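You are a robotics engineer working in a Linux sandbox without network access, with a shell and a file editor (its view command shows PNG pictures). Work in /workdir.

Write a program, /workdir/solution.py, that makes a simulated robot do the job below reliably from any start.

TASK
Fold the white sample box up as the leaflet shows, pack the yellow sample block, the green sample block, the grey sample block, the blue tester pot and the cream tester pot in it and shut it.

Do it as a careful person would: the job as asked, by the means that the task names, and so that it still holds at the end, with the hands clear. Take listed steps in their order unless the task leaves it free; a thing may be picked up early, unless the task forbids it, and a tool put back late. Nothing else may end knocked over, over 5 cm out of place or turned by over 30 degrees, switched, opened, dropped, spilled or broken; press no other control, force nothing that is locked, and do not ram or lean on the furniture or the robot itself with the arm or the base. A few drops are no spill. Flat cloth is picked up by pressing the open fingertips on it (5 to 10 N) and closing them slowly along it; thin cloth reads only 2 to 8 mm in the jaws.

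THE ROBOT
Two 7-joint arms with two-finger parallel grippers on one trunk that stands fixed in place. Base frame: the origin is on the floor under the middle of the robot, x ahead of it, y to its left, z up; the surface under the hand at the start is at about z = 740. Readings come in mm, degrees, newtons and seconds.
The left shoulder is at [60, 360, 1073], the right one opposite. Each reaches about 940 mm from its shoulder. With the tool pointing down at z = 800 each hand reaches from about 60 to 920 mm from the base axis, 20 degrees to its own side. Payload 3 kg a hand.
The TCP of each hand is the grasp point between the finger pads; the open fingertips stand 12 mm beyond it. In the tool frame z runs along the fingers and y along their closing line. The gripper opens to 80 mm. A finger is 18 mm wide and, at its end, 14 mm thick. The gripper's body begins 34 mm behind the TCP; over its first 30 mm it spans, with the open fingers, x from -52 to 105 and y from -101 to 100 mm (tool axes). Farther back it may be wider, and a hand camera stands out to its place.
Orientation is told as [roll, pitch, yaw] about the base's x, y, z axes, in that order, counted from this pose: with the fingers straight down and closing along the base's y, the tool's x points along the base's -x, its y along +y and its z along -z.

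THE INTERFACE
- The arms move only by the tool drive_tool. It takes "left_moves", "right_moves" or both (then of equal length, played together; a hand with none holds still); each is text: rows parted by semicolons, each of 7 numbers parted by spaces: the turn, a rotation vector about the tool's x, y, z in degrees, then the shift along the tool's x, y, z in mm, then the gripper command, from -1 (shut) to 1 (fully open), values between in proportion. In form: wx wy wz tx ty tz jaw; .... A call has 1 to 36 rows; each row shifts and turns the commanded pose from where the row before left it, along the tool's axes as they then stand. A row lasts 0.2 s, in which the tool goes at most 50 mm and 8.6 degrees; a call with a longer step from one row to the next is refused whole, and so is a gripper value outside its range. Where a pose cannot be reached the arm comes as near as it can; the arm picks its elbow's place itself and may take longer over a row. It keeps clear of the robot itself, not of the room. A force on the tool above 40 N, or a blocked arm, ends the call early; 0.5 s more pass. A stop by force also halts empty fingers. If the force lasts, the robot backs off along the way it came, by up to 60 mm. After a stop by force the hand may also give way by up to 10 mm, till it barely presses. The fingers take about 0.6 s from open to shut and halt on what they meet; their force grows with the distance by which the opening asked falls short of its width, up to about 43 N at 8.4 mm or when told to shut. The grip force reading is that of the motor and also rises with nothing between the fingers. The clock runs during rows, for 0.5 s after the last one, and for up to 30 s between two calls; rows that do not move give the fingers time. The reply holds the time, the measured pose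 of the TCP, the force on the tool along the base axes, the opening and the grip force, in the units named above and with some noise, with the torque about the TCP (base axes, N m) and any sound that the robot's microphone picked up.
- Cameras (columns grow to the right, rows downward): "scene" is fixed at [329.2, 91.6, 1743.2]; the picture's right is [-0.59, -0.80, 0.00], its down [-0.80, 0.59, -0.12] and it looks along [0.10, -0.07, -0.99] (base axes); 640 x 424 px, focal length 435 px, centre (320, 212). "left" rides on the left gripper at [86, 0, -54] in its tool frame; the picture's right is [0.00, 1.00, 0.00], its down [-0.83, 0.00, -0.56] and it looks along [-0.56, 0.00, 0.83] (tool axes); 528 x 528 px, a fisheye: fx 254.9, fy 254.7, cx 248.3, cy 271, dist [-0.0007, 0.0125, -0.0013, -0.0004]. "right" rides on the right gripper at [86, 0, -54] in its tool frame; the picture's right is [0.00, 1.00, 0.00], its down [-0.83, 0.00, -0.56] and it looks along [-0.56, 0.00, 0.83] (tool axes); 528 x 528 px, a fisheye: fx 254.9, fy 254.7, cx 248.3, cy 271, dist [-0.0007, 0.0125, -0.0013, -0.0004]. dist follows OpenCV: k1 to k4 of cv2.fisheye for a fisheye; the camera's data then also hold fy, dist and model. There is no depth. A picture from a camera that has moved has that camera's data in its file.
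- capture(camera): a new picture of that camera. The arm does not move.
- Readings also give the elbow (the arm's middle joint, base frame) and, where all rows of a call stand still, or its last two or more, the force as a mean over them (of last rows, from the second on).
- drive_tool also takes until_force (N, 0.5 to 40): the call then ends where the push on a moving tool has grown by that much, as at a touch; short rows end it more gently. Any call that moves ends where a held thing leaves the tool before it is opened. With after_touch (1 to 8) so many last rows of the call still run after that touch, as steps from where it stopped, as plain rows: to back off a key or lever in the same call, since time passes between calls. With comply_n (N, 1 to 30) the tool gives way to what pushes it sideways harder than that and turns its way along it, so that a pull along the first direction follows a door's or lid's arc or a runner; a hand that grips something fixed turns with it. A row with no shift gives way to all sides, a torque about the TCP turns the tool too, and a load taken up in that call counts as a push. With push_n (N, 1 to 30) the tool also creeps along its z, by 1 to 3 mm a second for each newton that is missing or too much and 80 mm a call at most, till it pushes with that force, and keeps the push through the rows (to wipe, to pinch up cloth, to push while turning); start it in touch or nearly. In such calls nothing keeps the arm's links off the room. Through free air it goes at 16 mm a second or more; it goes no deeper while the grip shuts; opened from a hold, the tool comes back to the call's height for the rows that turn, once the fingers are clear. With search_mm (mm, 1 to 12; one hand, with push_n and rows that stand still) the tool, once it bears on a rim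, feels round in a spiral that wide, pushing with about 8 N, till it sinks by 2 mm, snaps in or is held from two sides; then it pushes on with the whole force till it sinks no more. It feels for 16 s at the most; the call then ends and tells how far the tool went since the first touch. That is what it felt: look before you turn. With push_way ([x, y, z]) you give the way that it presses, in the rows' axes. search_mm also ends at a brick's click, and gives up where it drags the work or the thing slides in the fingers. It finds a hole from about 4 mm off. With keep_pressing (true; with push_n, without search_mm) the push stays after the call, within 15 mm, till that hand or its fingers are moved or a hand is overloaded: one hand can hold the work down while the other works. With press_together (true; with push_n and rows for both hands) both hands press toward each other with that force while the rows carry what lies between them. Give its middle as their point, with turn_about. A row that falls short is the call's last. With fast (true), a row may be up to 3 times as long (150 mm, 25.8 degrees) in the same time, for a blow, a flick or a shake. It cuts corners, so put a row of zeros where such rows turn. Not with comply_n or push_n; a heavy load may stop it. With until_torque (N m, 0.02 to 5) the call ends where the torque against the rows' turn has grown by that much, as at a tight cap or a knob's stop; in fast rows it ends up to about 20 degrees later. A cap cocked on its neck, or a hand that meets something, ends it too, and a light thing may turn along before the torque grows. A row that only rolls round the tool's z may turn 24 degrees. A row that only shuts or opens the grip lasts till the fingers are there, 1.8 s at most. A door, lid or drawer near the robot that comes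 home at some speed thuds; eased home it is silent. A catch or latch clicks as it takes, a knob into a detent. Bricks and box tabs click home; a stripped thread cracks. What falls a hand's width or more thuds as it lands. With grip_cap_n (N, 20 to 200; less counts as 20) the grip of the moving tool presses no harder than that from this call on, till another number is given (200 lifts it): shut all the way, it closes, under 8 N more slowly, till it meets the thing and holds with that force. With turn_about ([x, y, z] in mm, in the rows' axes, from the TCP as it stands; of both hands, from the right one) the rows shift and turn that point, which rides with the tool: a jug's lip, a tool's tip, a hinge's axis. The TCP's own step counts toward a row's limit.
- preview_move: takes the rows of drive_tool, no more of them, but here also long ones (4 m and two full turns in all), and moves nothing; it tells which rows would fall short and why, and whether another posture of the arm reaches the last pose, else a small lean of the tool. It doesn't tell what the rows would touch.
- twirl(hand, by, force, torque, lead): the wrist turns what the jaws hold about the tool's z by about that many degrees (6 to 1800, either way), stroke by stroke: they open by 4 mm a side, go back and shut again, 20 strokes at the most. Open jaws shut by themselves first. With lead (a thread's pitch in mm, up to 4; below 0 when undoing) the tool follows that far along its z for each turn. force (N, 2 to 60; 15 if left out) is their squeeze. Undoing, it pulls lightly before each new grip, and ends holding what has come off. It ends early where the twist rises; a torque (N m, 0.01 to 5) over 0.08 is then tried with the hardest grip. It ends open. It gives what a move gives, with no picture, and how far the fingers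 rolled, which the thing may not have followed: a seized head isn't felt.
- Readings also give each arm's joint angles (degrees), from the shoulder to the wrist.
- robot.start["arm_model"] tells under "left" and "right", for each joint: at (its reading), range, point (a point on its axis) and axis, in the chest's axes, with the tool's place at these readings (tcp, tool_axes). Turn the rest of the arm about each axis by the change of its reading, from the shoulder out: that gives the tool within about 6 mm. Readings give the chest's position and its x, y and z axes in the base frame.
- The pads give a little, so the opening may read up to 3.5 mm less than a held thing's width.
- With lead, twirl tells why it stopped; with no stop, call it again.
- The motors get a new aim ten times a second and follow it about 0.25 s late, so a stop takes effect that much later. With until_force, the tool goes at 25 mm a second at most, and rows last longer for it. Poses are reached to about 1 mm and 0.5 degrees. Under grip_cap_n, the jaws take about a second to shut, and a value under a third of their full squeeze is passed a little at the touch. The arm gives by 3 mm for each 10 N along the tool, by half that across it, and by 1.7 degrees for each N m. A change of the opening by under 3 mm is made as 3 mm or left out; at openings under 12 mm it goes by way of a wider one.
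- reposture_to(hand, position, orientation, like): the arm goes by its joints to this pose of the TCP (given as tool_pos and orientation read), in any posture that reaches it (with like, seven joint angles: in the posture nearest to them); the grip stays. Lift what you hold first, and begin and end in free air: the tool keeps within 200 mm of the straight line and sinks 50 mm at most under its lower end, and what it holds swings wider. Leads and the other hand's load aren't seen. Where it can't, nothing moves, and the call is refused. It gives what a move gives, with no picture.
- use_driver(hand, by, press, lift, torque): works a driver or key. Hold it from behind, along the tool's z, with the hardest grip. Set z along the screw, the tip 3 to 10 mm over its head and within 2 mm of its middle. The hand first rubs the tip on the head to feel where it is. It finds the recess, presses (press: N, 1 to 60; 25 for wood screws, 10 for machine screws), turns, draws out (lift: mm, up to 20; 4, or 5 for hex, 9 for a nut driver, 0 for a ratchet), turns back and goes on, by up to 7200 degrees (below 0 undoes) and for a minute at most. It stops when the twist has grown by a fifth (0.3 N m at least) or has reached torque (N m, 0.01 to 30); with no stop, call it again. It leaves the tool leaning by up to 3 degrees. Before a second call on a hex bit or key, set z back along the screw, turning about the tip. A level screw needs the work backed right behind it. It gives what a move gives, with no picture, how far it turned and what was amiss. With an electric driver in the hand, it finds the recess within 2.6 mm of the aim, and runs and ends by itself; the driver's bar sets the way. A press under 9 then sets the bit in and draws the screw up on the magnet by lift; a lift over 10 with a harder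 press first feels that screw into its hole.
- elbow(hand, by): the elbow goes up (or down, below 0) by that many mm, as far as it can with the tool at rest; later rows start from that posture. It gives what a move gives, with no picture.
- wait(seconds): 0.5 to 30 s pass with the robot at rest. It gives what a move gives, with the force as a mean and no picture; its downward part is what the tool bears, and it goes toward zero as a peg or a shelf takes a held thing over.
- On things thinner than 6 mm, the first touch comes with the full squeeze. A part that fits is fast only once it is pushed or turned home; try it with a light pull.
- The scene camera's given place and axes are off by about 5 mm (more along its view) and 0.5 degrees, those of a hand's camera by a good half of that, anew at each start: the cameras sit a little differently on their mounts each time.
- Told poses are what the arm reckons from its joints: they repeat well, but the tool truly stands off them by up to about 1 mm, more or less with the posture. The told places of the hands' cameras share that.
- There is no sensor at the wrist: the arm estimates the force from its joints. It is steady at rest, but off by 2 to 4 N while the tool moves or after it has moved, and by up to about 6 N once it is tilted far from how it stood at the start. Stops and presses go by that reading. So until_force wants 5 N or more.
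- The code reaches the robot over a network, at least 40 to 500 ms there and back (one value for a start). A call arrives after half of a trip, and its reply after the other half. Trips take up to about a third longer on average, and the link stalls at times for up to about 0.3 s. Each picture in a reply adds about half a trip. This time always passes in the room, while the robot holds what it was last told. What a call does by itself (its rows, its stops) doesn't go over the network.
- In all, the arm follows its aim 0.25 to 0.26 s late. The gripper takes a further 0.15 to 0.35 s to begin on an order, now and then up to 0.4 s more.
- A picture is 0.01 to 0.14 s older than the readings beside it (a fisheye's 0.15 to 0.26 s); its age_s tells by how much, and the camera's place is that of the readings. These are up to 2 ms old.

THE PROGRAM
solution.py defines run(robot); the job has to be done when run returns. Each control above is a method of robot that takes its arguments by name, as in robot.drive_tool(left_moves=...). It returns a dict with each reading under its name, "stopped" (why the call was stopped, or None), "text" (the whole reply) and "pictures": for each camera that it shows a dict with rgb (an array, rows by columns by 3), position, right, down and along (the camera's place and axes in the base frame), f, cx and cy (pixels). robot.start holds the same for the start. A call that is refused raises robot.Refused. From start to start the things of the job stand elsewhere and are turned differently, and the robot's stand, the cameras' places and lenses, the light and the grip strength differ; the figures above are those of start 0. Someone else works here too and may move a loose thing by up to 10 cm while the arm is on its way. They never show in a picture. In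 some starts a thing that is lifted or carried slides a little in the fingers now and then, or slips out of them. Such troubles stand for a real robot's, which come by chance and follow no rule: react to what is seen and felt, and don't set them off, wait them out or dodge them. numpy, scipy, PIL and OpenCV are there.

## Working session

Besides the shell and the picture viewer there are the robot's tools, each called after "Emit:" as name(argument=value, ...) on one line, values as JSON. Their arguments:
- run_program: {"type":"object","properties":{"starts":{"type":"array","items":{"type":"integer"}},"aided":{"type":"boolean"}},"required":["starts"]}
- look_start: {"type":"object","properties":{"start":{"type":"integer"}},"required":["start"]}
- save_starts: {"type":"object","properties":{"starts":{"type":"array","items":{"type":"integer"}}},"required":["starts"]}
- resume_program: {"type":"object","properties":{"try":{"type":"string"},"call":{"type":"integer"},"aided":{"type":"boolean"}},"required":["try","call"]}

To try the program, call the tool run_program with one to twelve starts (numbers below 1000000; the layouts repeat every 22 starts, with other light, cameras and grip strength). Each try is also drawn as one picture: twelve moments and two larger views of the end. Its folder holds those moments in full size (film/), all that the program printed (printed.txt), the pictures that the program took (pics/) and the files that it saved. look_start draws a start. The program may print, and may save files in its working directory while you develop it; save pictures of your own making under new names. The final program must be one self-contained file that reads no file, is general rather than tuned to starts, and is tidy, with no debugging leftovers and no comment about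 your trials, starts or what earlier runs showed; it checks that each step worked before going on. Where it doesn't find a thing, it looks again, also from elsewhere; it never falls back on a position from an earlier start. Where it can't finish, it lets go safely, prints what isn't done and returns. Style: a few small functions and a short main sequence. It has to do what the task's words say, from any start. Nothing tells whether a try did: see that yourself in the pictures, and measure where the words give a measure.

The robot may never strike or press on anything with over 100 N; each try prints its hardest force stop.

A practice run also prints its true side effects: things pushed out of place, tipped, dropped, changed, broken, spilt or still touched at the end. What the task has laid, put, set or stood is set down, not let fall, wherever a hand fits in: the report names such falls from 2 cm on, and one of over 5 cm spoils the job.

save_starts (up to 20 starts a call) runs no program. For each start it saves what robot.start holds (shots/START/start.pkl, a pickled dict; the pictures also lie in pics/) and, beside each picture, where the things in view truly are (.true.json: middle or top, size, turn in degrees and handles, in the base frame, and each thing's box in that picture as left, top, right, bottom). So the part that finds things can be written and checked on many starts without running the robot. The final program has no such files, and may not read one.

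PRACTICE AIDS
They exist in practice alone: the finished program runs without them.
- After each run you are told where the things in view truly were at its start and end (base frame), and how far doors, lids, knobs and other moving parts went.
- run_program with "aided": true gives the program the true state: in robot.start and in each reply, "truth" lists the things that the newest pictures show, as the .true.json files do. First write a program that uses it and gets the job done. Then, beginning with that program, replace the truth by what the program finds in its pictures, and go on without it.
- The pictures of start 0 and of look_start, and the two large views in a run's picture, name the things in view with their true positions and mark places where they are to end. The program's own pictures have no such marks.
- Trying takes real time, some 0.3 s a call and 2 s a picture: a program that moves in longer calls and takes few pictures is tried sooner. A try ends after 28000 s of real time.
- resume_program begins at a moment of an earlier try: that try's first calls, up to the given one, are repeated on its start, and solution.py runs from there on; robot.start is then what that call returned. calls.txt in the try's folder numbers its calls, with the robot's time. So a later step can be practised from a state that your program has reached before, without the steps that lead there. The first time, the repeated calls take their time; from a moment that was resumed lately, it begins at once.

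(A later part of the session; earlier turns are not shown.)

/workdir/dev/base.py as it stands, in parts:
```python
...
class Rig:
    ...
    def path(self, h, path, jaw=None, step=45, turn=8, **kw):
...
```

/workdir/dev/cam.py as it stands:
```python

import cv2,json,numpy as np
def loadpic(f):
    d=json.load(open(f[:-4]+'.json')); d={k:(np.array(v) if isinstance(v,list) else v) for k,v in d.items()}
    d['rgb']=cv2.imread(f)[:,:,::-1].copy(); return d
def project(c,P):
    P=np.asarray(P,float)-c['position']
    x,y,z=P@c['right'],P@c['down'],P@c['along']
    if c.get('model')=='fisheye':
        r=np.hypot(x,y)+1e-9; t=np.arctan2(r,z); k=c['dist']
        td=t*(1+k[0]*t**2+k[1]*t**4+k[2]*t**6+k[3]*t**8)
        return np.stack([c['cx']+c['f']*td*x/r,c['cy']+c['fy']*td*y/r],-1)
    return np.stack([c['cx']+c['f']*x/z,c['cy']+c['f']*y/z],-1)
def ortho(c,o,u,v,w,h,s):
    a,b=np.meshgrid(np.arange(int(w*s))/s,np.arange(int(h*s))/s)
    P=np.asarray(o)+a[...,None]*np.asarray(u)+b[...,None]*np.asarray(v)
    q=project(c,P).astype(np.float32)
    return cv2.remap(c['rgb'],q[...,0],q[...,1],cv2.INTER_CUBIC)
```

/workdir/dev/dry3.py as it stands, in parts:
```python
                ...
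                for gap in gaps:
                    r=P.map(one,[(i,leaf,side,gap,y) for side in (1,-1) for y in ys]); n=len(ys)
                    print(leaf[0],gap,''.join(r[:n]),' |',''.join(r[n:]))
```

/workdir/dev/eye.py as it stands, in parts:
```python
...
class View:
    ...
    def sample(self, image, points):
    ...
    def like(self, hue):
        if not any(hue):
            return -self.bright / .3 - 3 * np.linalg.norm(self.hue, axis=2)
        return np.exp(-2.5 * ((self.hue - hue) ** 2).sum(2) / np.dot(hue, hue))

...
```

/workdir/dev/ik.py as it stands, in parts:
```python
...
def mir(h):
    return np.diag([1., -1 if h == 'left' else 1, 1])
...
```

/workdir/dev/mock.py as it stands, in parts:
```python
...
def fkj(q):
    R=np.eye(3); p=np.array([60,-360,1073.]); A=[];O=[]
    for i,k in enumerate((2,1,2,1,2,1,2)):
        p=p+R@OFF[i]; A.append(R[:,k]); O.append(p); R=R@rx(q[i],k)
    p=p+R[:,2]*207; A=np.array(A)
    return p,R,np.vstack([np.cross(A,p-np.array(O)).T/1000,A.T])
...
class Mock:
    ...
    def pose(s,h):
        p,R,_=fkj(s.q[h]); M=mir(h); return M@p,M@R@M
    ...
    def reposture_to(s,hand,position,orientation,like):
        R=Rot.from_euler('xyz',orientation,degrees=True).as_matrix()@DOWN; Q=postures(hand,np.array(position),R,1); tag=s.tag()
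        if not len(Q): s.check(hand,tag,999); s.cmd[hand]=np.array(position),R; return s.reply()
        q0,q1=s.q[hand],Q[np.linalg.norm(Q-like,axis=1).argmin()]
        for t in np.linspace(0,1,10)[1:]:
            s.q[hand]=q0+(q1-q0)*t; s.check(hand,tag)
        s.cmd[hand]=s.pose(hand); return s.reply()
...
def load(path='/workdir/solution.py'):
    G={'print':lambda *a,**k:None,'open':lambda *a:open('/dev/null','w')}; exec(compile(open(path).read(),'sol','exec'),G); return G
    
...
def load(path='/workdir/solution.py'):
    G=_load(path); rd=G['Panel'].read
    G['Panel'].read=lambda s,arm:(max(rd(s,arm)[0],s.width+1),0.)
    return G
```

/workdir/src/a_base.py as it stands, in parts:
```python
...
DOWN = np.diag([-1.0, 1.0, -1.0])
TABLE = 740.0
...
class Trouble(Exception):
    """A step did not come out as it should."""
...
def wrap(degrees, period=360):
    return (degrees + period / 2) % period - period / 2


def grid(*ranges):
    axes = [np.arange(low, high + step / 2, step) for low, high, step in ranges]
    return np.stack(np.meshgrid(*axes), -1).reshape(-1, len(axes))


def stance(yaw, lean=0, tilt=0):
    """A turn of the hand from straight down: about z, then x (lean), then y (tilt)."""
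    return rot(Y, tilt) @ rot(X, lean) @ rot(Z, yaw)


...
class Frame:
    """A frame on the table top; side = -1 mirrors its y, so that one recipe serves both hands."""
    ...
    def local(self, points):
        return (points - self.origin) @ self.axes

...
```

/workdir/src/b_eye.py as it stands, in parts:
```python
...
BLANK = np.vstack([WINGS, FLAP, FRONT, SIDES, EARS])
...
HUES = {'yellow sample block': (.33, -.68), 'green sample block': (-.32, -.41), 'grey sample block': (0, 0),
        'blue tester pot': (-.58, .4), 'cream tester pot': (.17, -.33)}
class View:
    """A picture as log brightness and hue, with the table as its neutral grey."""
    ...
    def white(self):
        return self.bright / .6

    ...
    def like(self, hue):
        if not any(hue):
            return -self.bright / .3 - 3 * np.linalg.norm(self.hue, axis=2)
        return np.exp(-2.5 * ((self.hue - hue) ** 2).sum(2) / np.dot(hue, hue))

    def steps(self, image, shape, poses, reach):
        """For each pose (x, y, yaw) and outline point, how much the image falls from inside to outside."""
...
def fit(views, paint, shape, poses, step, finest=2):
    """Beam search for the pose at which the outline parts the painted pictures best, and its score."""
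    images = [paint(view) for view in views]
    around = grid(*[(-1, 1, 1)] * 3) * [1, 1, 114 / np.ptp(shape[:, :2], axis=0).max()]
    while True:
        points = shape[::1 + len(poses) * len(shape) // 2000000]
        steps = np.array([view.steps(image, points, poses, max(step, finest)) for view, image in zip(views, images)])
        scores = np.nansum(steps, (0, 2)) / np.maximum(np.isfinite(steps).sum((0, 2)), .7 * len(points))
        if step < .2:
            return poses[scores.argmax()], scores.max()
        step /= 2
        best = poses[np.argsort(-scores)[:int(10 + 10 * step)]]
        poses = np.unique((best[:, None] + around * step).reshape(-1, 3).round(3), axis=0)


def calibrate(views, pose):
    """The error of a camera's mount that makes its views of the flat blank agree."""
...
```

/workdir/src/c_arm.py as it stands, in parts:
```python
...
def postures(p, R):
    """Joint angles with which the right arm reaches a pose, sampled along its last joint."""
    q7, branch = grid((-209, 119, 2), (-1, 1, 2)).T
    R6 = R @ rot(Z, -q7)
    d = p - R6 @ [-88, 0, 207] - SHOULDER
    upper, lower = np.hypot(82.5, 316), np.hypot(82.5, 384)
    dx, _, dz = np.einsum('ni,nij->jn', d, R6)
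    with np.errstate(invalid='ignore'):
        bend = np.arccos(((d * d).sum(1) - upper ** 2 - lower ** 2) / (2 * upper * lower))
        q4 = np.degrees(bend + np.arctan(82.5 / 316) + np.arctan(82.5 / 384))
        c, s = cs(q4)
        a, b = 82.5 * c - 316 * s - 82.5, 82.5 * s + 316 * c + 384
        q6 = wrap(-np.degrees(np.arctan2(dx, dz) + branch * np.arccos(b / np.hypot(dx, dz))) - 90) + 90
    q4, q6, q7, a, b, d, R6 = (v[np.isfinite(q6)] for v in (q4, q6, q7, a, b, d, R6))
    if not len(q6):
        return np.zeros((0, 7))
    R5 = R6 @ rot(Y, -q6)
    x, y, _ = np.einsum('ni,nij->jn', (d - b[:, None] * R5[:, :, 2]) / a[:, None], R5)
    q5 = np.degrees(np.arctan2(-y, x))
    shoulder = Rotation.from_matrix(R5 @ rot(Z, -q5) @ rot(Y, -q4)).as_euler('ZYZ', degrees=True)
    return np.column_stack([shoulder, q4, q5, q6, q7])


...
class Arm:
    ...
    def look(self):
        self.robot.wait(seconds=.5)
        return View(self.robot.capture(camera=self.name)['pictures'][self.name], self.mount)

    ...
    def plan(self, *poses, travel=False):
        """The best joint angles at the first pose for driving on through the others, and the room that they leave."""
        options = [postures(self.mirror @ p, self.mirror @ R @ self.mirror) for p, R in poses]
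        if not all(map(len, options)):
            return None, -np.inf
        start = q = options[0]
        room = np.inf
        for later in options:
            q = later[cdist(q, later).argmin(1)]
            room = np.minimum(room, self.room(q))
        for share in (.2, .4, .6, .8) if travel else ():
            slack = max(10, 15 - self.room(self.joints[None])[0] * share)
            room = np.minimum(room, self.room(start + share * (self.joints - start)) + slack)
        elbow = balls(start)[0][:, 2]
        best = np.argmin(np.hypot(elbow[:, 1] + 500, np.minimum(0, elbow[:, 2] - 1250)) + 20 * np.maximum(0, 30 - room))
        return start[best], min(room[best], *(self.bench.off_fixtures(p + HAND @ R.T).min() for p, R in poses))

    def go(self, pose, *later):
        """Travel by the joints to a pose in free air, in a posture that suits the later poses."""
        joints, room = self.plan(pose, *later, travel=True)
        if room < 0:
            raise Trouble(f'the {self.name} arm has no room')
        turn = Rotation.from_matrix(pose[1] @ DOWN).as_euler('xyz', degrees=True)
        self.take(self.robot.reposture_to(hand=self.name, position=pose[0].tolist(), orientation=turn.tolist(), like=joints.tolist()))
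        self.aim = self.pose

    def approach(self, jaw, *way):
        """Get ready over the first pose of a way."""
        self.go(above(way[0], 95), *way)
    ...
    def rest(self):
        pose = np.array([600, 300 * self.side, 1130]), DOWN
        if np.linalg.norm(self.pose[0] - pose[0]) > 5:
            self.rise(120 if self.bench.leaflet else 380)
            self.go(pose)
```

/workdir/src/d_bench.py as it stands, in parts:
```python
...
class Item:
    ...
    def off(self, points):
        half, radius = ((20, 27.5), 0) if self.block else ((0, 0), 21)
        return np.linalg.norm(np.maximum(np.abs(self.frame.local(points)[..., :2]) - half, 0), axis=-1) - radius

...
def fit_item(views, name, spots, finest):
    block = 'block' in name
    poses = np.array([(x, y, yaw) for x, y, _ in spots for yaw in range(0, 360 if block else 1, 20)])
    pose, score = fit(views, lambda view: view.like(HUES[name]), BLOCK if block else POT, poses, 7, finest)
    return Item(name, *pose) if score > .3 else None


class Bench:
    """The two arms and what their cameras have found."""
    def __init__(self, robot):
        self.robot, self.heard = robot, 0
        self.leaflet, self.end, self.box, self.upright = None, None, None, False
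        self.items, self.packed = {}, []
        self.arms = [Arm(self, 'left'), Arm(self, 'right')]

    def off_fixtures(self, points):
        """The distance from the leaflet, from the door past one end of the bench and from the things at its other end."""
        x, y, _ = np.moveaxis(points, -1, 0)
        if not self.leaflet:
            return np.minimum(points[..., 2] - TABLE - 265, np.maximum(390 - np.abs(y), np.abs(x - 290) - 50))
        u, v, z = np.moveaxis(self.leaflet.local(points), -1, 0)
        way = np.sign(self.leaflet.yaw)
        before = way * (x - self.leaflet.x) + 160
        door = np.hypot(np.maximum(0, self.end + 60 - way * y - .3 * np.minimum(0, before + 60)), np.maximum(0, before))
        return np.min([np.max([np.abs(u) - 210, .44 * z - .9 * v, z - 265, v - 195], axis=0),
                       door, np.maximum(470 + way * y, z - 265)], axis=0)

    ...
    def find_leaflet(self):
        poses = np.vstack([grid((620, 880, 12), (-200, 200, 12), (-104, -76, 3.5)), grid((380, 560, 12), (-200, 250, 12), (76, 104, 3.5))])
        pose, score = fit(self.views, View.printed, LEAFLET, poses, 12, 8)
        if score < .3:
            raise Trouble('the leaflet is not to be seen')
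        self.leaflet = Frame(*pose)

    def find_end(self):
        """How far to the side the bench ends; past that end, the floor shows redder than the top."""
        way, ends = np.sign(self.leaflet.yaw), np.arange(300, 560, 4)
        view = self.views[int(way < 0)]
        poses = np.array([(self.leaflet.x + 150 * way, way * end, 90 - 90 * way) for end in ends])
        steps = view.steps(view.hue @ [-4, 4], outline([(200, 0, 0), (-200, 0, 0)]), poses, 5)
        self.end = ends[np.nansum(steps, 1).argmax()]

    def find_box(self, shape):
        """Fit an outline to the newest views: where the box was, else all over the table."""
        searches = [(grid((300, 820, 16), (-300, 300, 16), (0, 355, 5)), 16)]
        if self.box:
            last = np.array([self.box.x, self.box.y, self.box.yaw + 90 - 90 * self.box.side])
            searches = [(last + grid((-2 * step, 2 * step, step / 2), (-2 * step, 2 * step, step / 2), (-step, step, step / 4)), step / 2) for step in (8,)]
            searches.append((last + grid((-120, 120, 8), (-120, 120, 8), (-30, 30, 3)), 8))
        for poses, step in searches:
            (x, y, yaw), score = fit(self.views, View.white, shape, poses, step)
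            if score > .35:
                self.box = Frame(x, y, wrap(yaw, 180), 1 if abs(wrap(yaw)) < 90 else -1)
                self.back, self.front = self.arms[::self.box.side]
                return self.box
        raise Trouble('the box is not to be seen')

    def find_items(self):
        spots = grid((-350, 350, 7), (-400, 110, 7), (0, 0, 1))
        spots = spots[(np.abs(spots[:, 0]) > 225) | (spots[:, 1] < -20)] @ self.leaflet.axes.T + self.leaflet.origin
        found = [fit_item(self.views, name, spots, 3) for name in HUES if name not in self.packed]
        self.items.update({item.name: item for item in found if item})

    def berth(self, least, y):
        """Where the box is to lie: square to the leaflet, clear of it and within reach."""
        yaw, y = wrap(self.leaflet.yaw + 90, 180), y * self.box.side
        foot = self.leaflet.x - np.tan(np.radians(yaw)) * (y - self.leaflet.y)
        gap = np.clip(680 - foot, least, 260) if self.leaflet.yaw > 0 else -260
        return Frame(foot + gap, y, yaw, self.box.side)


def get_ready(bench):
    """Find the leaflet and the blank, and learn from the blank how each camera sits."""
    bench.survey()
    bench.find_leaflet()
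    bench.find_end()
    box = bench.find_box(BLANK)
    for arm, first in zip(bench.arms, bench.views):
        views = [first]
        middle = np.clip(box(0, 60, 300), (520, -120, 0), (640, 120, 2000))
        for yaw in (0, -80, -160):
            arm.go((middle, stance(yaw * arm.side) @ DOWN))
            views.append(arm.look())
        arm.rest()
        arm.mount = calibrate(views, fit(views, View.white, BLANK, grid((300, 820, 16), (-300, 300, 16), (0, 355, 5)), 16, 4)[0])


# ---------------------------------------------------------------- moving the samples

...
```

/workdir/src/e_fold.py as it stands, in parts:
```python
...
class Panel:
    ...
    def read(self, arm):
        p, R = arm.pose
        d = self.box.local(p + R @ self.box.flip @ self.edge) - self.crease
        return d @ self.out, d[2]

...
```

```bash
cd /workdir && python3 - <<'EOF'
p='src/c_arm.py'; s=open(p).read()
s=s.replace("""        best = np.argmin(np.hypot(elbow[:, 1] + 500, np.minimum(0, elbow[:, 2] - 1250)) + 20 * np.maximum(0, 30 - room))
""","""        by_door = not self.bench.leaflet or min(self.side, self.bench.leaflet.yaw) > 0
        out = self.bench.end - 50 if by_door else 500
        best = np.argmin(np.hypot(elbow[:, 1] + out, np.minimum(0, elbow[:, 2] - 1250)) + 20 * np.maximum(0, 30 - room))
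""")
open(p,'w').write(s)
p='src/d_bench.py'; s=open(p).read()
s=s.replace("= None, None, None, False","= None, 330, None, False").replace("np.maximum(390 - np.abs(y), np.abs(x - 290) - 50))","np.hypot(np.maximum(0, 390 - np.abs(y)), np.maximum(0, np.abs(x - 290) - 50)))")
s=s.replace("- .3 * np.minimum(0, before + 60)","- .6 * np.minimum(0, before + 60)")
open(p,'w').write(s)
EOF
L="[(447,-2,98,392),(502,42,98,492)]"
./d3 "[1]" $L "[200]" "[-90,-70,-50,-25]"; ./d3 "[2]" $L "[150]" "[-90,-70,-50,-25]"; ./d3 "[3,4,5]" $L "[175]" "[-70,-40,-5,25]";  ./d3 "[7,8]" $L "[175]" "[-160,-140,-120,-100]"; ./d3 "[9]" $L "[220]" "[-190,-160,-130,-100]"; ./d3 "[10]" $L "[140]" "[-190,-160,-130,-100]";  ./d3 "[17]" $L "[190]" "[-150,-120,-90,-60]"
```

```text
op 1  y: [-90, -70, -50, -25] (side +1 | side -1)
447 200        Tl       Tl       Tl       Tl  |    door-7   door-6   door-7   door-8
502 200        Tl       Tl       Tl       Tl  |        Tl       Tl   door-7  door-11
op 2  y: [-90, -70, -50, -25] (side +1 | side -1)
447 150        Tl       Tl       Tl       Tl  |        Tl       Tl       Tl       Tl
502 150   door-12   door-8   door-5   door+0  |        Tl       Tl       Tl       Tl
op 3  y: [-70, -40, -5, 25] (side +1 | side -1)
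447 175        Tl       Tl       Tl       Tl  |        Tl       Tl       Tl       Tl
502 175    door-4   door-1   door+1       Tr  |        Tl       Tl       Tl       Tl
op 4  y: [-70, -40, -5, 25] (side +1 | side -1)
447 175        Tl       Tl       Tl       Tl  |    door-9  door-11  door-13  door-16
502 175        Tl       Tl       Tl       Tl  |        Tr       Tr   door-3   door-5
op 5  y: [-70, -40, -5, 25] (side +1 | side -1)
447 175        Tl       Tl       Tl       Tl  |        Tl       Tl       Tl       Tl
502 175   door-17  door-12   door-7   door-3  |        Tl       Tl       Tl       Tl
op 7  y: [-160, -140, -120, -100] (side +1 | side -1)
447 175        Tl       Tl       Tl       Tl  |    door-7   door-7   door-7   door-7
502 175    door-8   door-6   door-4   door-3  |    door+6   door+6   door+5   door+3
op 8  y: [-160, -140, -120, -100] (side +1 | side -1)
447 175        Tl       Tl       Tl       Tl  |        Tl       Tl       Tl       Tl
502 175    door-9   door-7   door-6   door-4  |        Tl       Tl       Tl       Tl
op 9  y: [-190, -160, -130, -100] (side +1 | side -1)
447 220        Tl       Tl       Tl       Tl  |        Tl       Tl       Tl       Tl
502 220        Tl       Tl       Tl       Tl  |        Tl       Tl       Tl       Tl
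op 10  y: [-190, -160, -130, -100] (side +1 | side -1)
447 140        Tl       Tl       Tl       Tl  |   door-16  door-20       Tl       Tl
502 140        Tl       Tl       Tl       Tl  |        Tr       Tr       Tr       Tr
op 17  y: [-150, -120, -90, -60] (side +1 | side -1)
447 190        Tl       Tl       Tl       Tl  |    door-3   door-4   door-5   door-6
502 190    door+7  door+10  door+11  door+13  |    door+8   door+7   door+6   door+2
```

```bash
cd /workdir && ./d3 "[7]" "[(447,-2,98,392)]" "[175]" "[-120]" why;  ./d3 "[5]" "[(502,42,98,492)]" "[175]" "[-5]" why; sed -n '/def off_fixtures/,/axis=0)$/p' src/d_bench.py; grep -n "door" dev/mock.py dev/dry3.py | cut -c1-260
```

```text
op 7  y: [-120] (side +1 | side -1)
  no room left [ 600  300 1130] [174]
   hand [219] now [ 17. -15.   6. 149.   2.  46.  22.]
   q [  93.   35. -102.  111.   35.   79.  -19.] elbow [ 133.  189. 1342.] fix/arm/lim/q4/q5/q6 [130. 296. 186. 243. 270. 129.] travel [ -6. 304. 108. 276. 300.  99.]
   q [  89.   45. -104.  110.   44.   85.  -25.] elbow [ 145.  151. 1309.] fix/arm/lim/q4/q5/q6 [160. 265. 161. 240. 243. 138.] travel [ -7. 306. 109. 273. 278. 101.]
   q [  97.   26. -101.  112.   26.   75.  -13.] elbow [ 126.  228. 1364.] fix/arm/lim/q4/q5/q6 [100. 324. 186. 246. 296. 123.] travel [ -9. 298. 108. 278. 321.  98.]
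447 175        Tl  |    door-7
op 5  y: [-5] (side +1 | side -1)
  no room left [696. 212. 848.] [74, 70, 64]
   hand [216, 175, 205] now [-108.    7.  117.  113.   -6.   70.   11.]
   q [  38.   42.  -29.   97.   24.   55. -173.] elbow [ 292.  229. 1262.] fix/arm/lim/q4/q5/q6 [109.  15. 102. 167. 291.  81.] travel [ -6. 194. 203. 220. 331. 107.]
   q [  28.   39.  -17.   97.   14.   53. -167.] elbow [ 300.  261. 1271.] fix/arm/lim/q4/q5/q6 [117.  28. 120. 169. 323.  78.] travel [ -7. 207. 202. 221. 356. 104.]
   q [  17.   37.   -4.   97.    4.   52. -161.] elbow [ 308.  292. 1274.] fix/arm/lim/q4/q5/q6 [ 84.  44. 144. 170. 364.  76.] travel [-11. 222. 202. 222. 372. 103.]
502 175    door-7  |        Tl
    def off_fixtures(self, points):
        """The distance from the leaflet, from the door past one end of the bench and from the things at its other end."""
        x, y, _ = np.moveaxis(points, -1, 0)
        if not self.leaflet:
            return np.minimum(points[..., 2] - TABLE - 265, np.hypot(np.maximum(0, 390 - np.abs(y)), np.maximum(0, np.abs(x - 290) - 50)))
        u, v, z = np.moveaxis(self.leaflet.local(points), -1, 0)
        way = np.sign(self.leaflet.yaw)
        before = way * (x - self.leaflet.x) + 160
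        door = np.hypot(np.maximum(0, self.end + 60 - way * y - .6 * np.minimum(0, before + 60)), np.maximum(0, before))
        return np.min([np.max([np.abs(u) - 210, .44 * z - .9 * v, z - 265, v - 195], axis=0),
                       door, np.maximum(470 + way * y, z - 265)], axis=0)
dev/mock.py:57:    door=392
dev/mock.py:81:        v['door']=((np.hypot(np.maximum(0,s.door-sg*P[:,1]),np.maximum(0,np.abs(P[:,0]+90*sg-s.leaf[0][0])-22))-r).min(),h[0]); v['side']=((np.maximum(470+sg*P[:,1],P[:,2]-1005)-r).min(),h[0])
dev/mock.py:108:        LIMS={'arm':20,'hand':8,'lim':5,'q4':35,'q6':8,'err':-.5,'leaf':10,'door':10,'side':5}
dev/dry3.py:8:NEED={'arm':15,'hand':5,'lim':3,'q4':32,'q6':5,'leaf':5,'door':10}
dev/dry3.py:13:    b=G['Bench'](m); b.leaflet=L; m.door=leaf[3]+(100 if side<0 and leaf[3]<400 else 0); b.end=m.door-62; yaw=G['wrap'](L.yaw+90,180); Y=y*side
```

```bash
cd /workdir && python3 - <<'EOF'
p='src/c_arm.py'; s=open(p).read()
s=s.replace("""    return np.column_stack([shoulder, q4, q5, q6, q7])
""","""    return np.vstack([np.column_stack([first, q4, q5, q6, q7]) for first in (shoulder, wrap(shoulder * [1, -1, 1] + [180, 0, 180]))])
""")
s=s.replace("""        out = self.bench.end - 50 if by_door else 500
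        best = np.argmin(np.hypot(elbow[:, 1] + out, np.minimum(0, elbow[:, 2] - 1250)) + 20 * np.maximum(0, 30 - room))
""","""        awkward = 3 * np.abs(start[:, 0]) if by_door else .3 * np.abs(start[:, 0]) + np.hypot(elbow[:, 1] + 500, np.minimum(0, elbow[:, 2] - 1250))
        best = np.argmin(awkward + 20 * np.maximum(0, 30 - room))
""")
open(p,'w').write(s)
EOF
grep -n "def postures" -A26 dev/ik.py | tail -8
python3 - <<'EOF'
p='/workdir/dev/mock.py'; s=open(p).read()
s=s.replace("        q0,q1=s.q[hand],Q[np","        Q2=Q.copy(); Q2[:,:3]=(Q[:,:3]*[1,-1,1]+[360,180,360])%360-180; Q=np.vstack([Q,Q2]); Q=np.vstack([Q,like]) if np.abs(fkj(np.array(like))[0]-mir(hand)@position).max()<1 else Q\n        q0,q1=s.q[hand],Q[np"); open(p,'w').write(s)
EOF
L="[(447,-2,98,392),(502,42,98,492)]"
./d3 "[1]" $L "[200]" "[-90,-70,-50,-25]"; ./d3 "[2]" $L "[150]" "[-90,-70,-50,-25]"; ./d3 "[3,4,5]" $L "[175]" "[-70,-40,-5,25]";  ./d3 "[7,8]" $L "[175]" "[-160,-140,-120,-100]"; ./d3 "[9]" $L "[220]" "[-190,-160,-130,-100]"; ./d3 "[10]" $L "[140]" "[-190,-160,-130,-100]";  ./d3 "[17]" $L "[190]" "[-150,-120,-90,-60]"
```

```text
33-    return q[((q > LIM[:, 0]) & (q < LIM[:, 1])).all(1)]
34-CAPS = [(0, (0, 0, 0), (0, 0, 250), 65, 'upper'), (1, (0, -55, 0), (0, 55, 0), 60, 'elbow'), (2, (0, 0, -310), (0, 0, -200), 58, 'fore'),
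35-        (2, (0, 45, -190), (0, 85, 0), 46, 'plate'), (3, (0, -5, 0), (-88, 0, 0), 50, 'l6'), (3, (-88, 0, -35), (-88, 0, 75), 46, 'l7')]
36-def spheres(h, q, n=6):
37-    F = frames(q); P = []; r = []; nm = []
38-    for k, a, b, rad, name in CAPS:
39-        for v in np.linspace(a, b, n):
40-            P.append(F[k][0] + F[k][1] @ v); r.append(rad); nm.append(name)
op 1  y: [-90, -70, -50, -25] (side +1 | side -1)
447 200        Tr       Tr       Tr       Tr  |      q6+0     q6+0     q6+1     q6+2
502 200   hand-11   hand+0   hand+4   hand+4  |        Tl       Tl   hand-8   hand-8
op 2  y: [-90, -70, -50, -25] (side +1 | side -1)
447 150        Tr       Tr       Tr       Tr  |    door-7   door-1   hand+4   hand+4
502 150     arm-3    arm+0    arm+2    arm+2  |     arm+2   door+3   hand+4   hand+4
op 3  y: [-70, -40, -5, 25] (side +1 | side -1)
447 175    leaf+4   leaf+4   leaf+4   leaf+4  |    leaf+4   leaf+4   leaf+4   leaf+4
502 175     q6+15   leaf+4   leaf+4       Tr  |    leaf+4   leaf+4   leaf+4    lim+3
op 4  y: [-70, -40, -5, 25] (side +1 | side -1)
447 175   door-18   door+3    lim+4   leaf+4  |    leaf+4   leaf+4   leaf+4   leaf+4
502 175        Tl   leaf+4   leaf+4   leaf+4  |        Tr       Tr   leaf+4   leaf+4
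op 5  y: [-70, -40, -5, 25] (side +1 | side -1)
447 175    arm-17   arm-21   arm-25   arm-31  |    hand+9   hand+9   hand+9   hand+9
502 175    hand+9   hand+9   hand+9   hand+9  |    hand+9   hand+9   hand+9   hand+9
op 7  y: [-160, -140, -120, -100] (side +1 | side -1)
447 175    lim+25   lim+24  door+29  door+29  |     q6+12    q6+12    q6+12    q6+12
502 175     q6+16    q6+16    q6+15    q6+16  |     q6+19    q6+19    q6+19    q6+19
op 8  y: [-160, -140, -120, -100] (side +1 | side -1)
447 175     arm-6   arm-11       Tl       Tl  |   hand+11  hand+11  hand+11  hand+11
502 175   hand+11  hand+11  hand+11  hand+11  |   hand+11  hand+11  hand+11  hand+11
op 9  y: [-190, -160, -130, -100] (side +1 | side -1)
447 220        Tl       Tl       Tl       Tl  |    leaf-4   leaf-4   leaf-4   leaf-4
502 220        Tl       Tl       Tl       Tl  |    leaf-4   leaf-4       Tr       Tl
op 10  y: [-190, -160, -130, -100] (side +1 | side -1)
447 140        Tl       Tl       Tl       Tl  |     arm-2    arm-2       Tr       Tr
502 140     arm+5   door-1       Tl       Tl  |        Tr       Tr       Tr       Tr
op 17  y: [-150, -120, -90, -60] (side +1 | side -1)
447 190     lim+5    arm+9    arm+5   arm+15  |    door-6   door-5   door-1   door+3
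502 190   hand+15  hand+15  hand+15  hand+15  |    door-5   door-4   door-2   door+2
```

```bash
cd /workdir && L="[(447,-2,98,392)]"; sed -i 's/for side in (1,-1) for y in ys/for side in SIDES for y in ys/; s/^NEED=/import os; SIDES=eval(os.environ.get("S","(1,-1)"))\nNEED=/' dev/dry3.py; export S="(1,)"; ./d3 "[1,5,8,9,10]" $L "[210]" "[-100]" why | grep -v hand.*now | cut -c1-170
```

```text
op 1  y: [-100] (side +1 | side -1)
  no room right [ 579. -136.  851.] [328, 336, 164]
   q [ 148.  -35. -129.  127.  -26.   28.  -63.] elbow [ 284. -426. 1301.] fix/arm/lim/q4/q5/q6 [ 35. -26.   9. 226. 270.  38.] travel [172.  98. 160. 264. 295.  76.]
   q [ 141.  -41. -123.  126.  -38.   31.  -55.] elbow [ 292. -457. 1282.] fix/arm/lim/q4/q5/q6 [ 30. -26.  25. 223. 233.  44.] travel [188. 114. 163. 263. 274.  80.]
   q [ 138.  -45. -119.  125.  -45.   34.  -51.] elbow [ 295. -475. 1268.] fix/arm/lim/q4/q5/q6 [ 29. -26.  37. 221. 213.  49.] travel [189. 119. 164. 263. 259.  84.]
447 210        Tr  | 
op 5  y: [-100] (side +1 | side -1)
447 210    arm-17  | 
op 8  y: [-100] (side +1 | side -1)
  no room left [616. 236. 849.] [312, 292, 296]
   q [-121.  -39.  131.  114.   36.   54.   -3.] elbow [ 237.  186. 1286.] fix/arm/lim/q4/q5/q6 [ 28.  -3.  -2. 243. 242.  50.] travel [ 75.  96. 146. 260. 292. 106.]
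   q [-108.  -54.  114.  112.   55.   65.  -13.] elbow [ 218.  122. 1232.] fix/arm/lim/q4/q5/q6 [ 76. -18.  78. 238. 177.  72.] travel [ 95.  93. 172. 257. 248. 119.]
   q [-104.  -64.  107.  111.   64.   73.  -17.] elbow [ 209.   95. 1192.] fix/arm/lim/q4/q5/q6 [ 24. -25.  80. 235. 136.  90.] travel [107.  89. 148. 255. 226. 126.]
447 210        Tl  | 
op 9  y: [-100] (side +1 | side -1)
  no room left [504. 112. 849.] [356, 364, 344]
   q [ 49.  17. -19. 136.  29.  29. -77.] elbow [ 190.  254. 1353.] fix/arm/lim/q4/q5/q6 [ 34. -16. 114. 282. 237.  38.] travel [-22.  69. 138. 273. 309.  76.]
   q [ 54.  17. -24. 136.  32.  29. -79.] elbow [ 185.  245. 1352.] fix/arm/lim/q4/q5/q6 [ 44. -22. 115. 279. 218.  42.] travel [-21.  67. 139. 273. 302.  77.]
   q [-121.  -18.  151.  135.   35.   30.  -81.] elbow [ 180.  237. 1350.] fix/arm/lim/q4/q5/q6 [ 45. -24.  -5. 278. 208.  43.] travel [ 54.  65.  97. 272. 295.  78.]
447 210        Tl  | 
op 10  y: [-100] (side +1 | side -1)
  no room left [772. 149. 849.] [128, 124, 156]
   q [-170.  -47. -173.   83.    2.   44.  -69.] elbow [ 341.  300. 1228.] fix/arm/lim/q4/q5/q6 [ 10. -35. -41. 148. 356.  52.] travel [-48.  -5.  53. 187. 360.  94.]
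   q [ -3.  50.  24.  83. -17.  45. -59.] elbow [ 352.  344. 1219.] fix/arm/lim/q4/q5/q6 [  8. -17. 116. 146. 319.  54.] travel [-50. 137. 193. 187. 351.  96.]
   q [-14.  55.  39.  82. -33.  49. -51.] elbow [ 360.  380. 1200.] fix/arm/lim/q4/q5/q6 [ 10.  -1. 103. 143. 269.  59.] travel [-50. 143. 180. 184. 312. 100.]
447 210        Tl  | 
```

```bash
cd /workdir
cat > dev/p2.py <<'EOF'
import sys,glob,json,time; sys.path[:0]=['.','dev']
import numpy as np, truth
from cam import loadpic
from multiprocessing import Pool
exec(''.join(open(f).read() for f in sorted(glob.glob('src/[a-e]_*.py'))))
def rest_views(d):
    out={}
    for f in sorted(glob.glob(d+'/pics/*_[lr]*.png')):
        c=loadpic(f); h=f.split('_')[-1][:-4]
        if h not in out and abs(c['position'][2]-1184)<4 and abs(abs(c['position'][1])-300)<4: out[h]=c
    return [View(out[h]) for h in ('left','right')]
def one(d):
    s=int(d.split('start')[1]); T=truth.load(s%22); b=Bench.__new__(Bench); b.views=rest_views(d); b.box=None; b.items={}; b.packed=[]; b.arms=[0,1]; SC=[]
    global fit; f0=fit
    def f(*a): r=f0(*a); SC.append(r[1]); return r
    fit=f; t0=time.time()
    def e(n,F,per): return '%s(%.0f %.0f %.0f|%.2f)'%(n.split()[0][:5],F.x-T[n]['centre'][0],F.y-T[n]['centre'][1],wrap(F.yaw-T[n]['yaw'],per),SC.pop(0))
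    try:
        b.find_leaflet(); L=b.leaflet; o='%d L(%.0f %.0f %.0f|%.2f)%s'%(s,L.x,L.y,L.yaw,SC.pop(),json.load(open('dev/leaf.json'))[str(s%22)])
        b.find_end(); o+=' end %d '%b.end
        b.find_box(BLANK); o+=e('white sample box',b.box,180)
        b.find_items()
        for n in HUES: o+=' '+(e(n,b.items[n].frame,360 if 'block' in n else .001) if n in b.items else '%s MISSING %.2f'%(n,SC.pop(0)))
    except Trouble as x: o='%d %s %s'%(s,x,SC)
    fit=f0
    return o+' %.0fs'%(time.time()-t0)
if __name__=='__main__':
    D=sum((sorted(glob.glob('runs/%03d_*'%int(a))) for a in sys.argv[1:]),[])
    with Pool(2) as P: print(*P.map(one,D),sep='\n')
EOF
python3 - <<'EOF'
p='/workdir/src/b_eye.py'; s=open(p).read()
s=s.replace("""            return -self.bright / .3 - 3 * np.linalg.norm(self.hue, axis=2)
""","""            size = int(70 * self.lens['f'] / (self.place[2] - TABLE))
            dark = cv2.morphologyEx(np.nan_to_num(self.bright), cv2.MORPH_BLACKHAT, np.ones((size, size)))
            return np.minimum(dark / .3, 1.5) - 3 * np.linalg.norm(self.hue, axis=2)
""")
open(p,'w').write(s)
EOF
export OMP_NUM_THREADS=1; python3 dev/p2.py 51 52 2>&1 | tail
```

```text
Traceback (most recent call last):
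  File "/workdir/dev/p2.py", line 29, in <module>
    with Pool(2) as P: print(*P.map(one,D),sep='\n')
                              ~~~~~^^^^^^^
KeyError: 'left'
```

```bash
cd /workdir && sed -i "s/abs(c\['position'\]\[2\]-1184)<4 and abs(abs(c\['position'\]\[1\])-300)<4/abs(c['position'][2]-1184)<15 and abs(abs(c['position'][1])-300)<15/" dev/p2.py; export OMP_NUM_THREADS=1; python3 dev/p2.py 51 52 2>&1 | tail
```

```text
Traceback (most recent call last):
  File "/workdir/dev/p2.py", line 29, in <module>
    with Pool(2) as P: print(*P.map(one,D),sep='\n')
                              ~~~~~^^^^^^^
KeyError: 'left'
```

```bash
cd /workdir && for f in runs/05[12]*/pics/01[0-2]_*.json; do python3 -c "
import json,sys; d=json.load(open('$f')); print('$f',d['position'])"; done; head -12 runs/052_start1/calls.txt; grep -m3 -i "reposture" -A3 runs/052_start1/log.txt | cut -c1-250
```

```text
runs/051_start4/pics/010_left.json [513.9, 300.8, 1183.5]
runs/051_start4/pics/012_right.json [512.9, -300.7, 1183.1]
runs/052_start1/pics/010_left.json [514.0, 300.5, 1184.3]
runs/052_start1/pics/012_right.json [513.6, -300.3, 1183.4]
runs/052_start12/pics/010_left.json [505.7, 290.5, 1142.2]
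runs/052_start12/pics/012_right.json [514.3, -299.9, 1183.3]
runs/052_start19/pics/010_left.json [513.1, 299.9, 1183.4]
runs/052_start19/pics/012_right.json [514.5, -300.3, 1183.3]
runs/052_start5/pics/010_left.json [513.9, 300.6, 1183.8]
runs/052_start5/pics/012_right.json [513.6, -300.9, 1182.8]
1 1.1 s wait
2 3.2 s drive_tool
3 7.0 s reposture_to
4 8.1 s wait
5 9.8 s drive_tool
6 13.7 s reposture_to
7 14.8 s wait
8 15.0 s capture
9 16.3 s wait
10 16.4 s capture
11 20.1 s reposture_to
12 21.2 s waitgrep: runs/052_start1/log.txt: No such file or directory
```

```bash
cd /workdir && sed -i "s/-1184)<15/-1184)<50/" dev/p2.py; export OMP_NUM_THREADS=1; python3 dev/p2.py 51 52 2>&1 | tail
```

```text
4 L(679 -41 -92|0.54)[688, -40, -91.0] end 444 white(0 -1 -0|0.42) yello(0 -1 1|0.45) green(-1 -3 -0|0.43) grey(-274 219 100|0.59) blue(-2 -5 0|0.43) cream(-3 -5 0|0.45) 9s
1 L(458 141 86|0.75)[452, 125, 85.0] end 488 white(-421 -22 10|0.51) yello(-5 -6 -2|0.57) green(-6 -6 1|0.47) grey(-120 -245 -50|0.45) blue(-3 2 0|0.40) cream(-3 2 0|0.48) 9s
12 L(456 3 97|0.66)[447, -2, 98.0] end 340 white(-420 64 11|0.45) yello(-4 -0 0|0.60) green(-4 -0 -0|0.70) grey(6 -250 38|0.51) blue tester pot MISSING 0.20 cream(1 3 0|0.39) 7s
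19 L(734 -25 -93|0.59)[741, 28, -92] end 388 white(-2 1 -0|0.48) yello(-5 -0 -1|0.49) green(-4 0 0|0.46) grey(-2 1 0|0.47) blue(-3 2 -0|0.51) cream(-4 3 -0|0.50) 8s
5 the box is not to be seen [np.float64(0.30225847205337214)] 3s
```

```bash
cd /workdir && python3 - <<'EOF'
import cv2,numpy as np
R=['051_start4','052_start1','052_start5','052_start12']
ims=[[cv2.imread(f'runs/{r}/pics/{n}.png')[:380] for r in R[1:]] for n in ('010_left','012_right')]
cv2.imwrite('v/s.png',np.vstack([np.hstack(r) for r in ims]))
EOF
```

```text
(no output)
```

View /workdir/v/s.png

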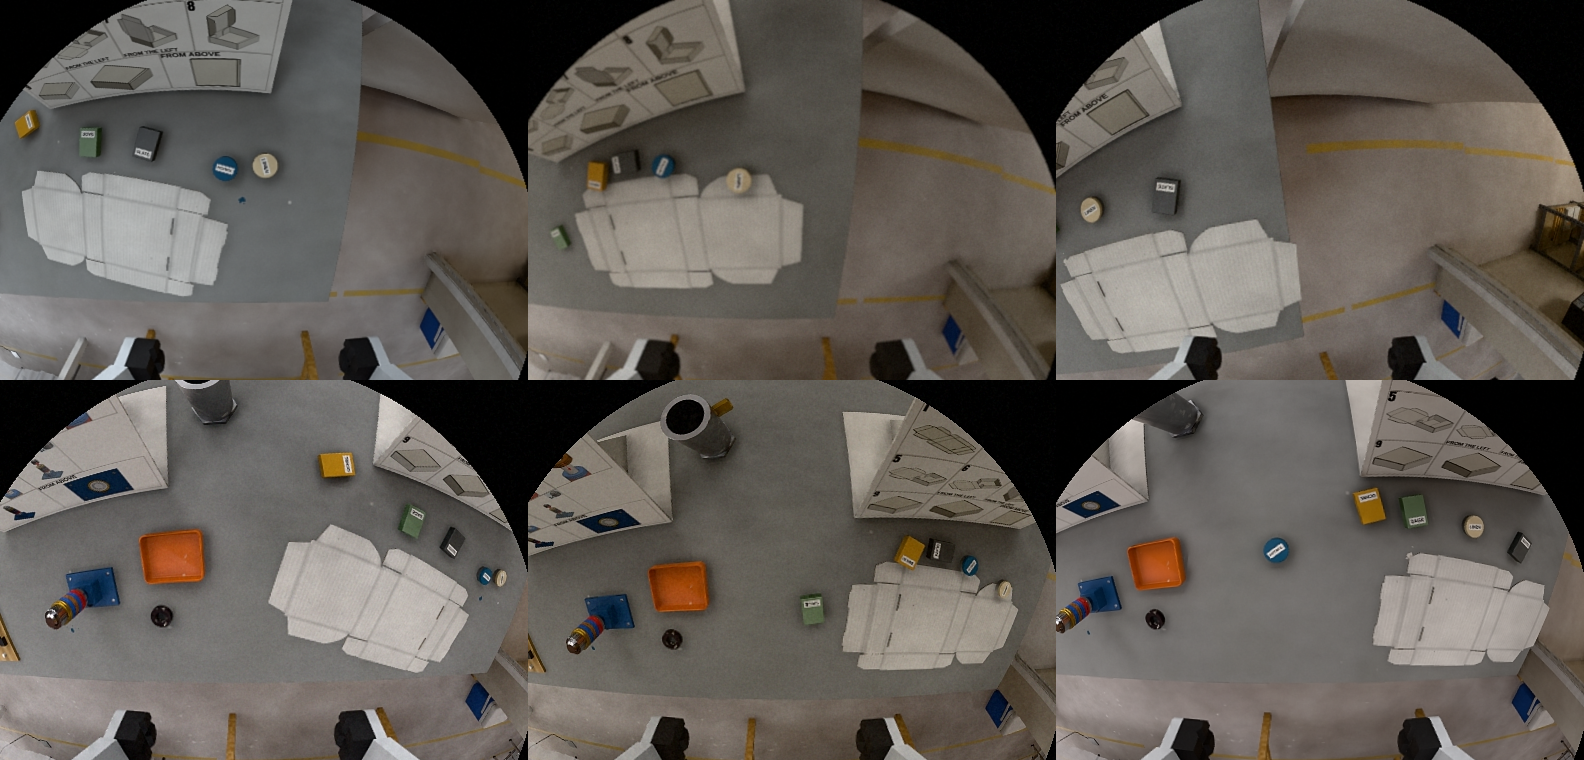

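```bash
cd /workdir && python3 - <<'EOF'
p='/workdir/src/b_eye.py'; s=open(p).read()
s=s.replace("return self.bright / .6","return self.bright / .35")
s=s.replace("""        scores = np.nansum(steps, (0, 2)) / np.maximum(np.isfinite(steps).sum((0, 2)), .7 * len(points))
""","""        steps = np.nansum(steps, 0) / np.maximum(np.isfinite(steps).sum(0), 1)
        scores = steps.mean(1) - steps.std(1) / 3
""")
open(p,'w').write(s)
p='/workdir/src/d_bench.py'; s=open(p).read()
a=s.index("    def find_box"); b=s.index("    def berth")
s=s[:a]+'''    def all_over(self):
        """Poses for a blank anywhere in front of the leaflet."""
        poses = grid((300, 820, 16), (-300, 300, 16), (0, 355, 5))
        return poses[self.leaflet.local(poses)[:, 1] < -130]

    def find_box(self, shape):
        """Fit an outline to the newest views: where the box was, else farther off."""
        searches = [(self.all_over(), 16)]
        if self.box:
            last = np.array([self.box.x, self.box.y, self.box.yaw + 90 - 90 * self.box.side])
            searches = [(last + grid((-far, far, step), (-far, far, step), (-far / 4, far / 4, step / 2)), step) for far, step in ((16, 4), (120, 8))]
        for poses, step in searches:
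            (x, y, yaw), score = fit(self.views, View.white, shape, poses, step)
            if score > .35:
                self.box = Frame(x, y, wrap(yaw, 180), 1 if abs(wrap(yaw)) < 90 else -1)
                self.back, self.front = self.arms[::self.box.side]
                return self.box
        raise Trouble('the box is not to be seen')

    def find_items(self):
        spots = grid((-400, 400, 7), (-400, 110, 7), (0, 0, 1))
        spots = spots[(np.abs(spots[:, 0]) > 225) | (spots[:, 1] < -20)] @ self.leaflet.axes.T + self.leaflet.origin
        found = [fit_item(self.views, name, spots, 3) for name in HUES if name not in self.packed]
        self.items.update({item.name: item for item in found if item})

'''+s[b:]
a=s.index("    box = bench.find_box(BLANK)\n    for arm, first"); b=s.index("# ---------------------------------------------------------------- moving the samples")
s=s[:a]+'''    pose, _ = fit(bench.views, View.white, BLANK, bench.all_over(), 16, 6)
    middle = np.clip(Frame(*pose)(0, 60, 320), (520, -120, 0), (640, 120, 2000))
    for arm, first in zip(bench.arms, bench.views):
        views = [first]
        for yaw in (0, -80, -160):
            arm.go((middle, stance(yaw * arm.side) @ DOWN))
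            views.append(arm.look())
        arm.rest()
        arm.mount = calibrate(views, pose)


'''+s[b:]
open(p,'w').write(s)
p='/workdir/src/c_arm.py'; s=open(p).read()
s=s.replace("""like=joints.tolist()))
        self.aim = self.pose
""","""like=joints.tolist()))
        self.aim = self.pose
        if np.linalg.norm(self.pose[0] - pose[0]) > 10:
            raise Trouble(f'the {self.name} arm was held up')
""")
open(p,'w').write(s)
p='/workdir/dev/p2.py'; s=open(p).read()
s=s.replace("        b.find_box(BLANK);","""        pose,_=fit(b.views,View.white,BLANK,b.all_over(),16,6); o+='%.2f '%SC.pop()
        for h,v in zip(('left','right'),b.views):
            V=[loadpic(f) for f in sorted(glob.glob(d+'/pics/*_%s.png'%h))[2:5]]
            if len(V)==3: o+=str(calibrate([v]+list(map(View,V)),pose).round(1))
        b.find_box(BLANK);""").replace("o='%d %s %s'%(s,x,SC)","o+=' %s %s'%(x,SC)").replace("; t0=","; o=str(s); t0=")
open(p,'w').write(s)
EOF
export OMP_NUM_THREADS=1; python3 dev/p2.py 51 52 2>&1 | tail
```

```text
4 L(679 -41 -92|0.37)[688, -40, -91.0] end 444 0.63 [ 2.4 -3.9  1.5 -1.9 -0.6  0.7][3.1 2.7 5.9 1.  0.8 0.5]white(2 1 -1|0.54) yello(1 1 -0|0.45) green(-1 -1 -1|0.46) grey(31 -8 180|0.31) blue(0 -0 0|0.42) cream(0 -0 -0|0.47) 19s
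1 L(458 141 86|0.48)[452, 125, 85.0] end 488 0.90 [-2.1  0.3 -0.4 -0.8  0.9 -1. ]white(-3 3 0|0.47) yello(-4 -5 1|0.55) green(-5 -6 -1|0.35) grey sample block MISSING 0.27 blue(-1 0 0|0.35) cream(-1 1 0|0.46) 15s
12 L(454 3 96|0.36)[447, -2, 98.0] end 340 0.95 [ 4.6 -6.8 -3.1 -0.8 -4.9  0.7][ 0.6  0.9  5.4 -0.1 -0.8  1.7]white(-1 -4 -0|0.58) yello(1 0 0|0.59) green(1 -1 1|0.69) grey(274 -9 117|0.33) blue(-0 -0 0|0.72) cream(-3 1 -0|0.37) 19s
19 L(734 -24 -93|0.45)[741, 28, -92] end 388 0.71 [-1.2  1.  -1.  -2.   0.  -0. ]white(0 0 -0|0.62) yello(-2 -1 -0|0.47) green(-1 -1 0|0.45) grey(-0 -0 -0|0.49) blue(-1 1 0|0.57) cream(-3 2 -0|0.51) 16s
5 L(517 7 98|0.37)[502, 42, 98.0] end 440 0.80 [ 2.3 -0.8  8.9 -1.2 -1.1  0.2]white(4 -5 0|0.44) yellow sample block MISSING 0.25 green(3 -3 1|0.39) grey sample block MISSING 0.22 blue(5 -5 -0|0.39) cream(1 -0 0|0.33) 11s
```

```bash
cd /workdir && cat > /tmp/a.py <<'EOF'
import sys; sys.argv=['x']; exec(open('dev/p2.py').read().split("if __name__")[0])
rows=[]
for r,h in (('051_start4',1),('052_start1',0),('052_start5',0),('052_start12',0),('052_start5',1)):
    v=rest_views('runs/'+r)[h]; T=truth.load(int(r.split('start')[1])); row=[]
    for n in ('grey sample block','yellow sample block','cream tester pot'):
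        c=np.array(T[n]['centre']); P=grid((-60,59.3,.75),(-60,59.3,.75),(0,0,1))+[c[0],c[1],758]
        rgb=np.stack([v.sample(v.lens['rgb'][...,k].astype(float),P) for k in (2,1,0)],-1).reshape(160,160,3)*1.3
        m=v.sample(v.like(HUES[n]),P).reshape(160,160); row+=[rgb,np.dstack([(m+.5)*120]*3)]
    rows.append(np.hstack(row))
cv2.imwrite('v/s.png',np.nan_to_num(np.vstack(rows)).clip(0,255))
EOF
python3 /tmp/a.py
```

```text
[ WARN:0@2.126] global loadsave.cpp:1063 imwrite_ Unsupported depth image for selected encoder is fallbacked to CV_8U.
```

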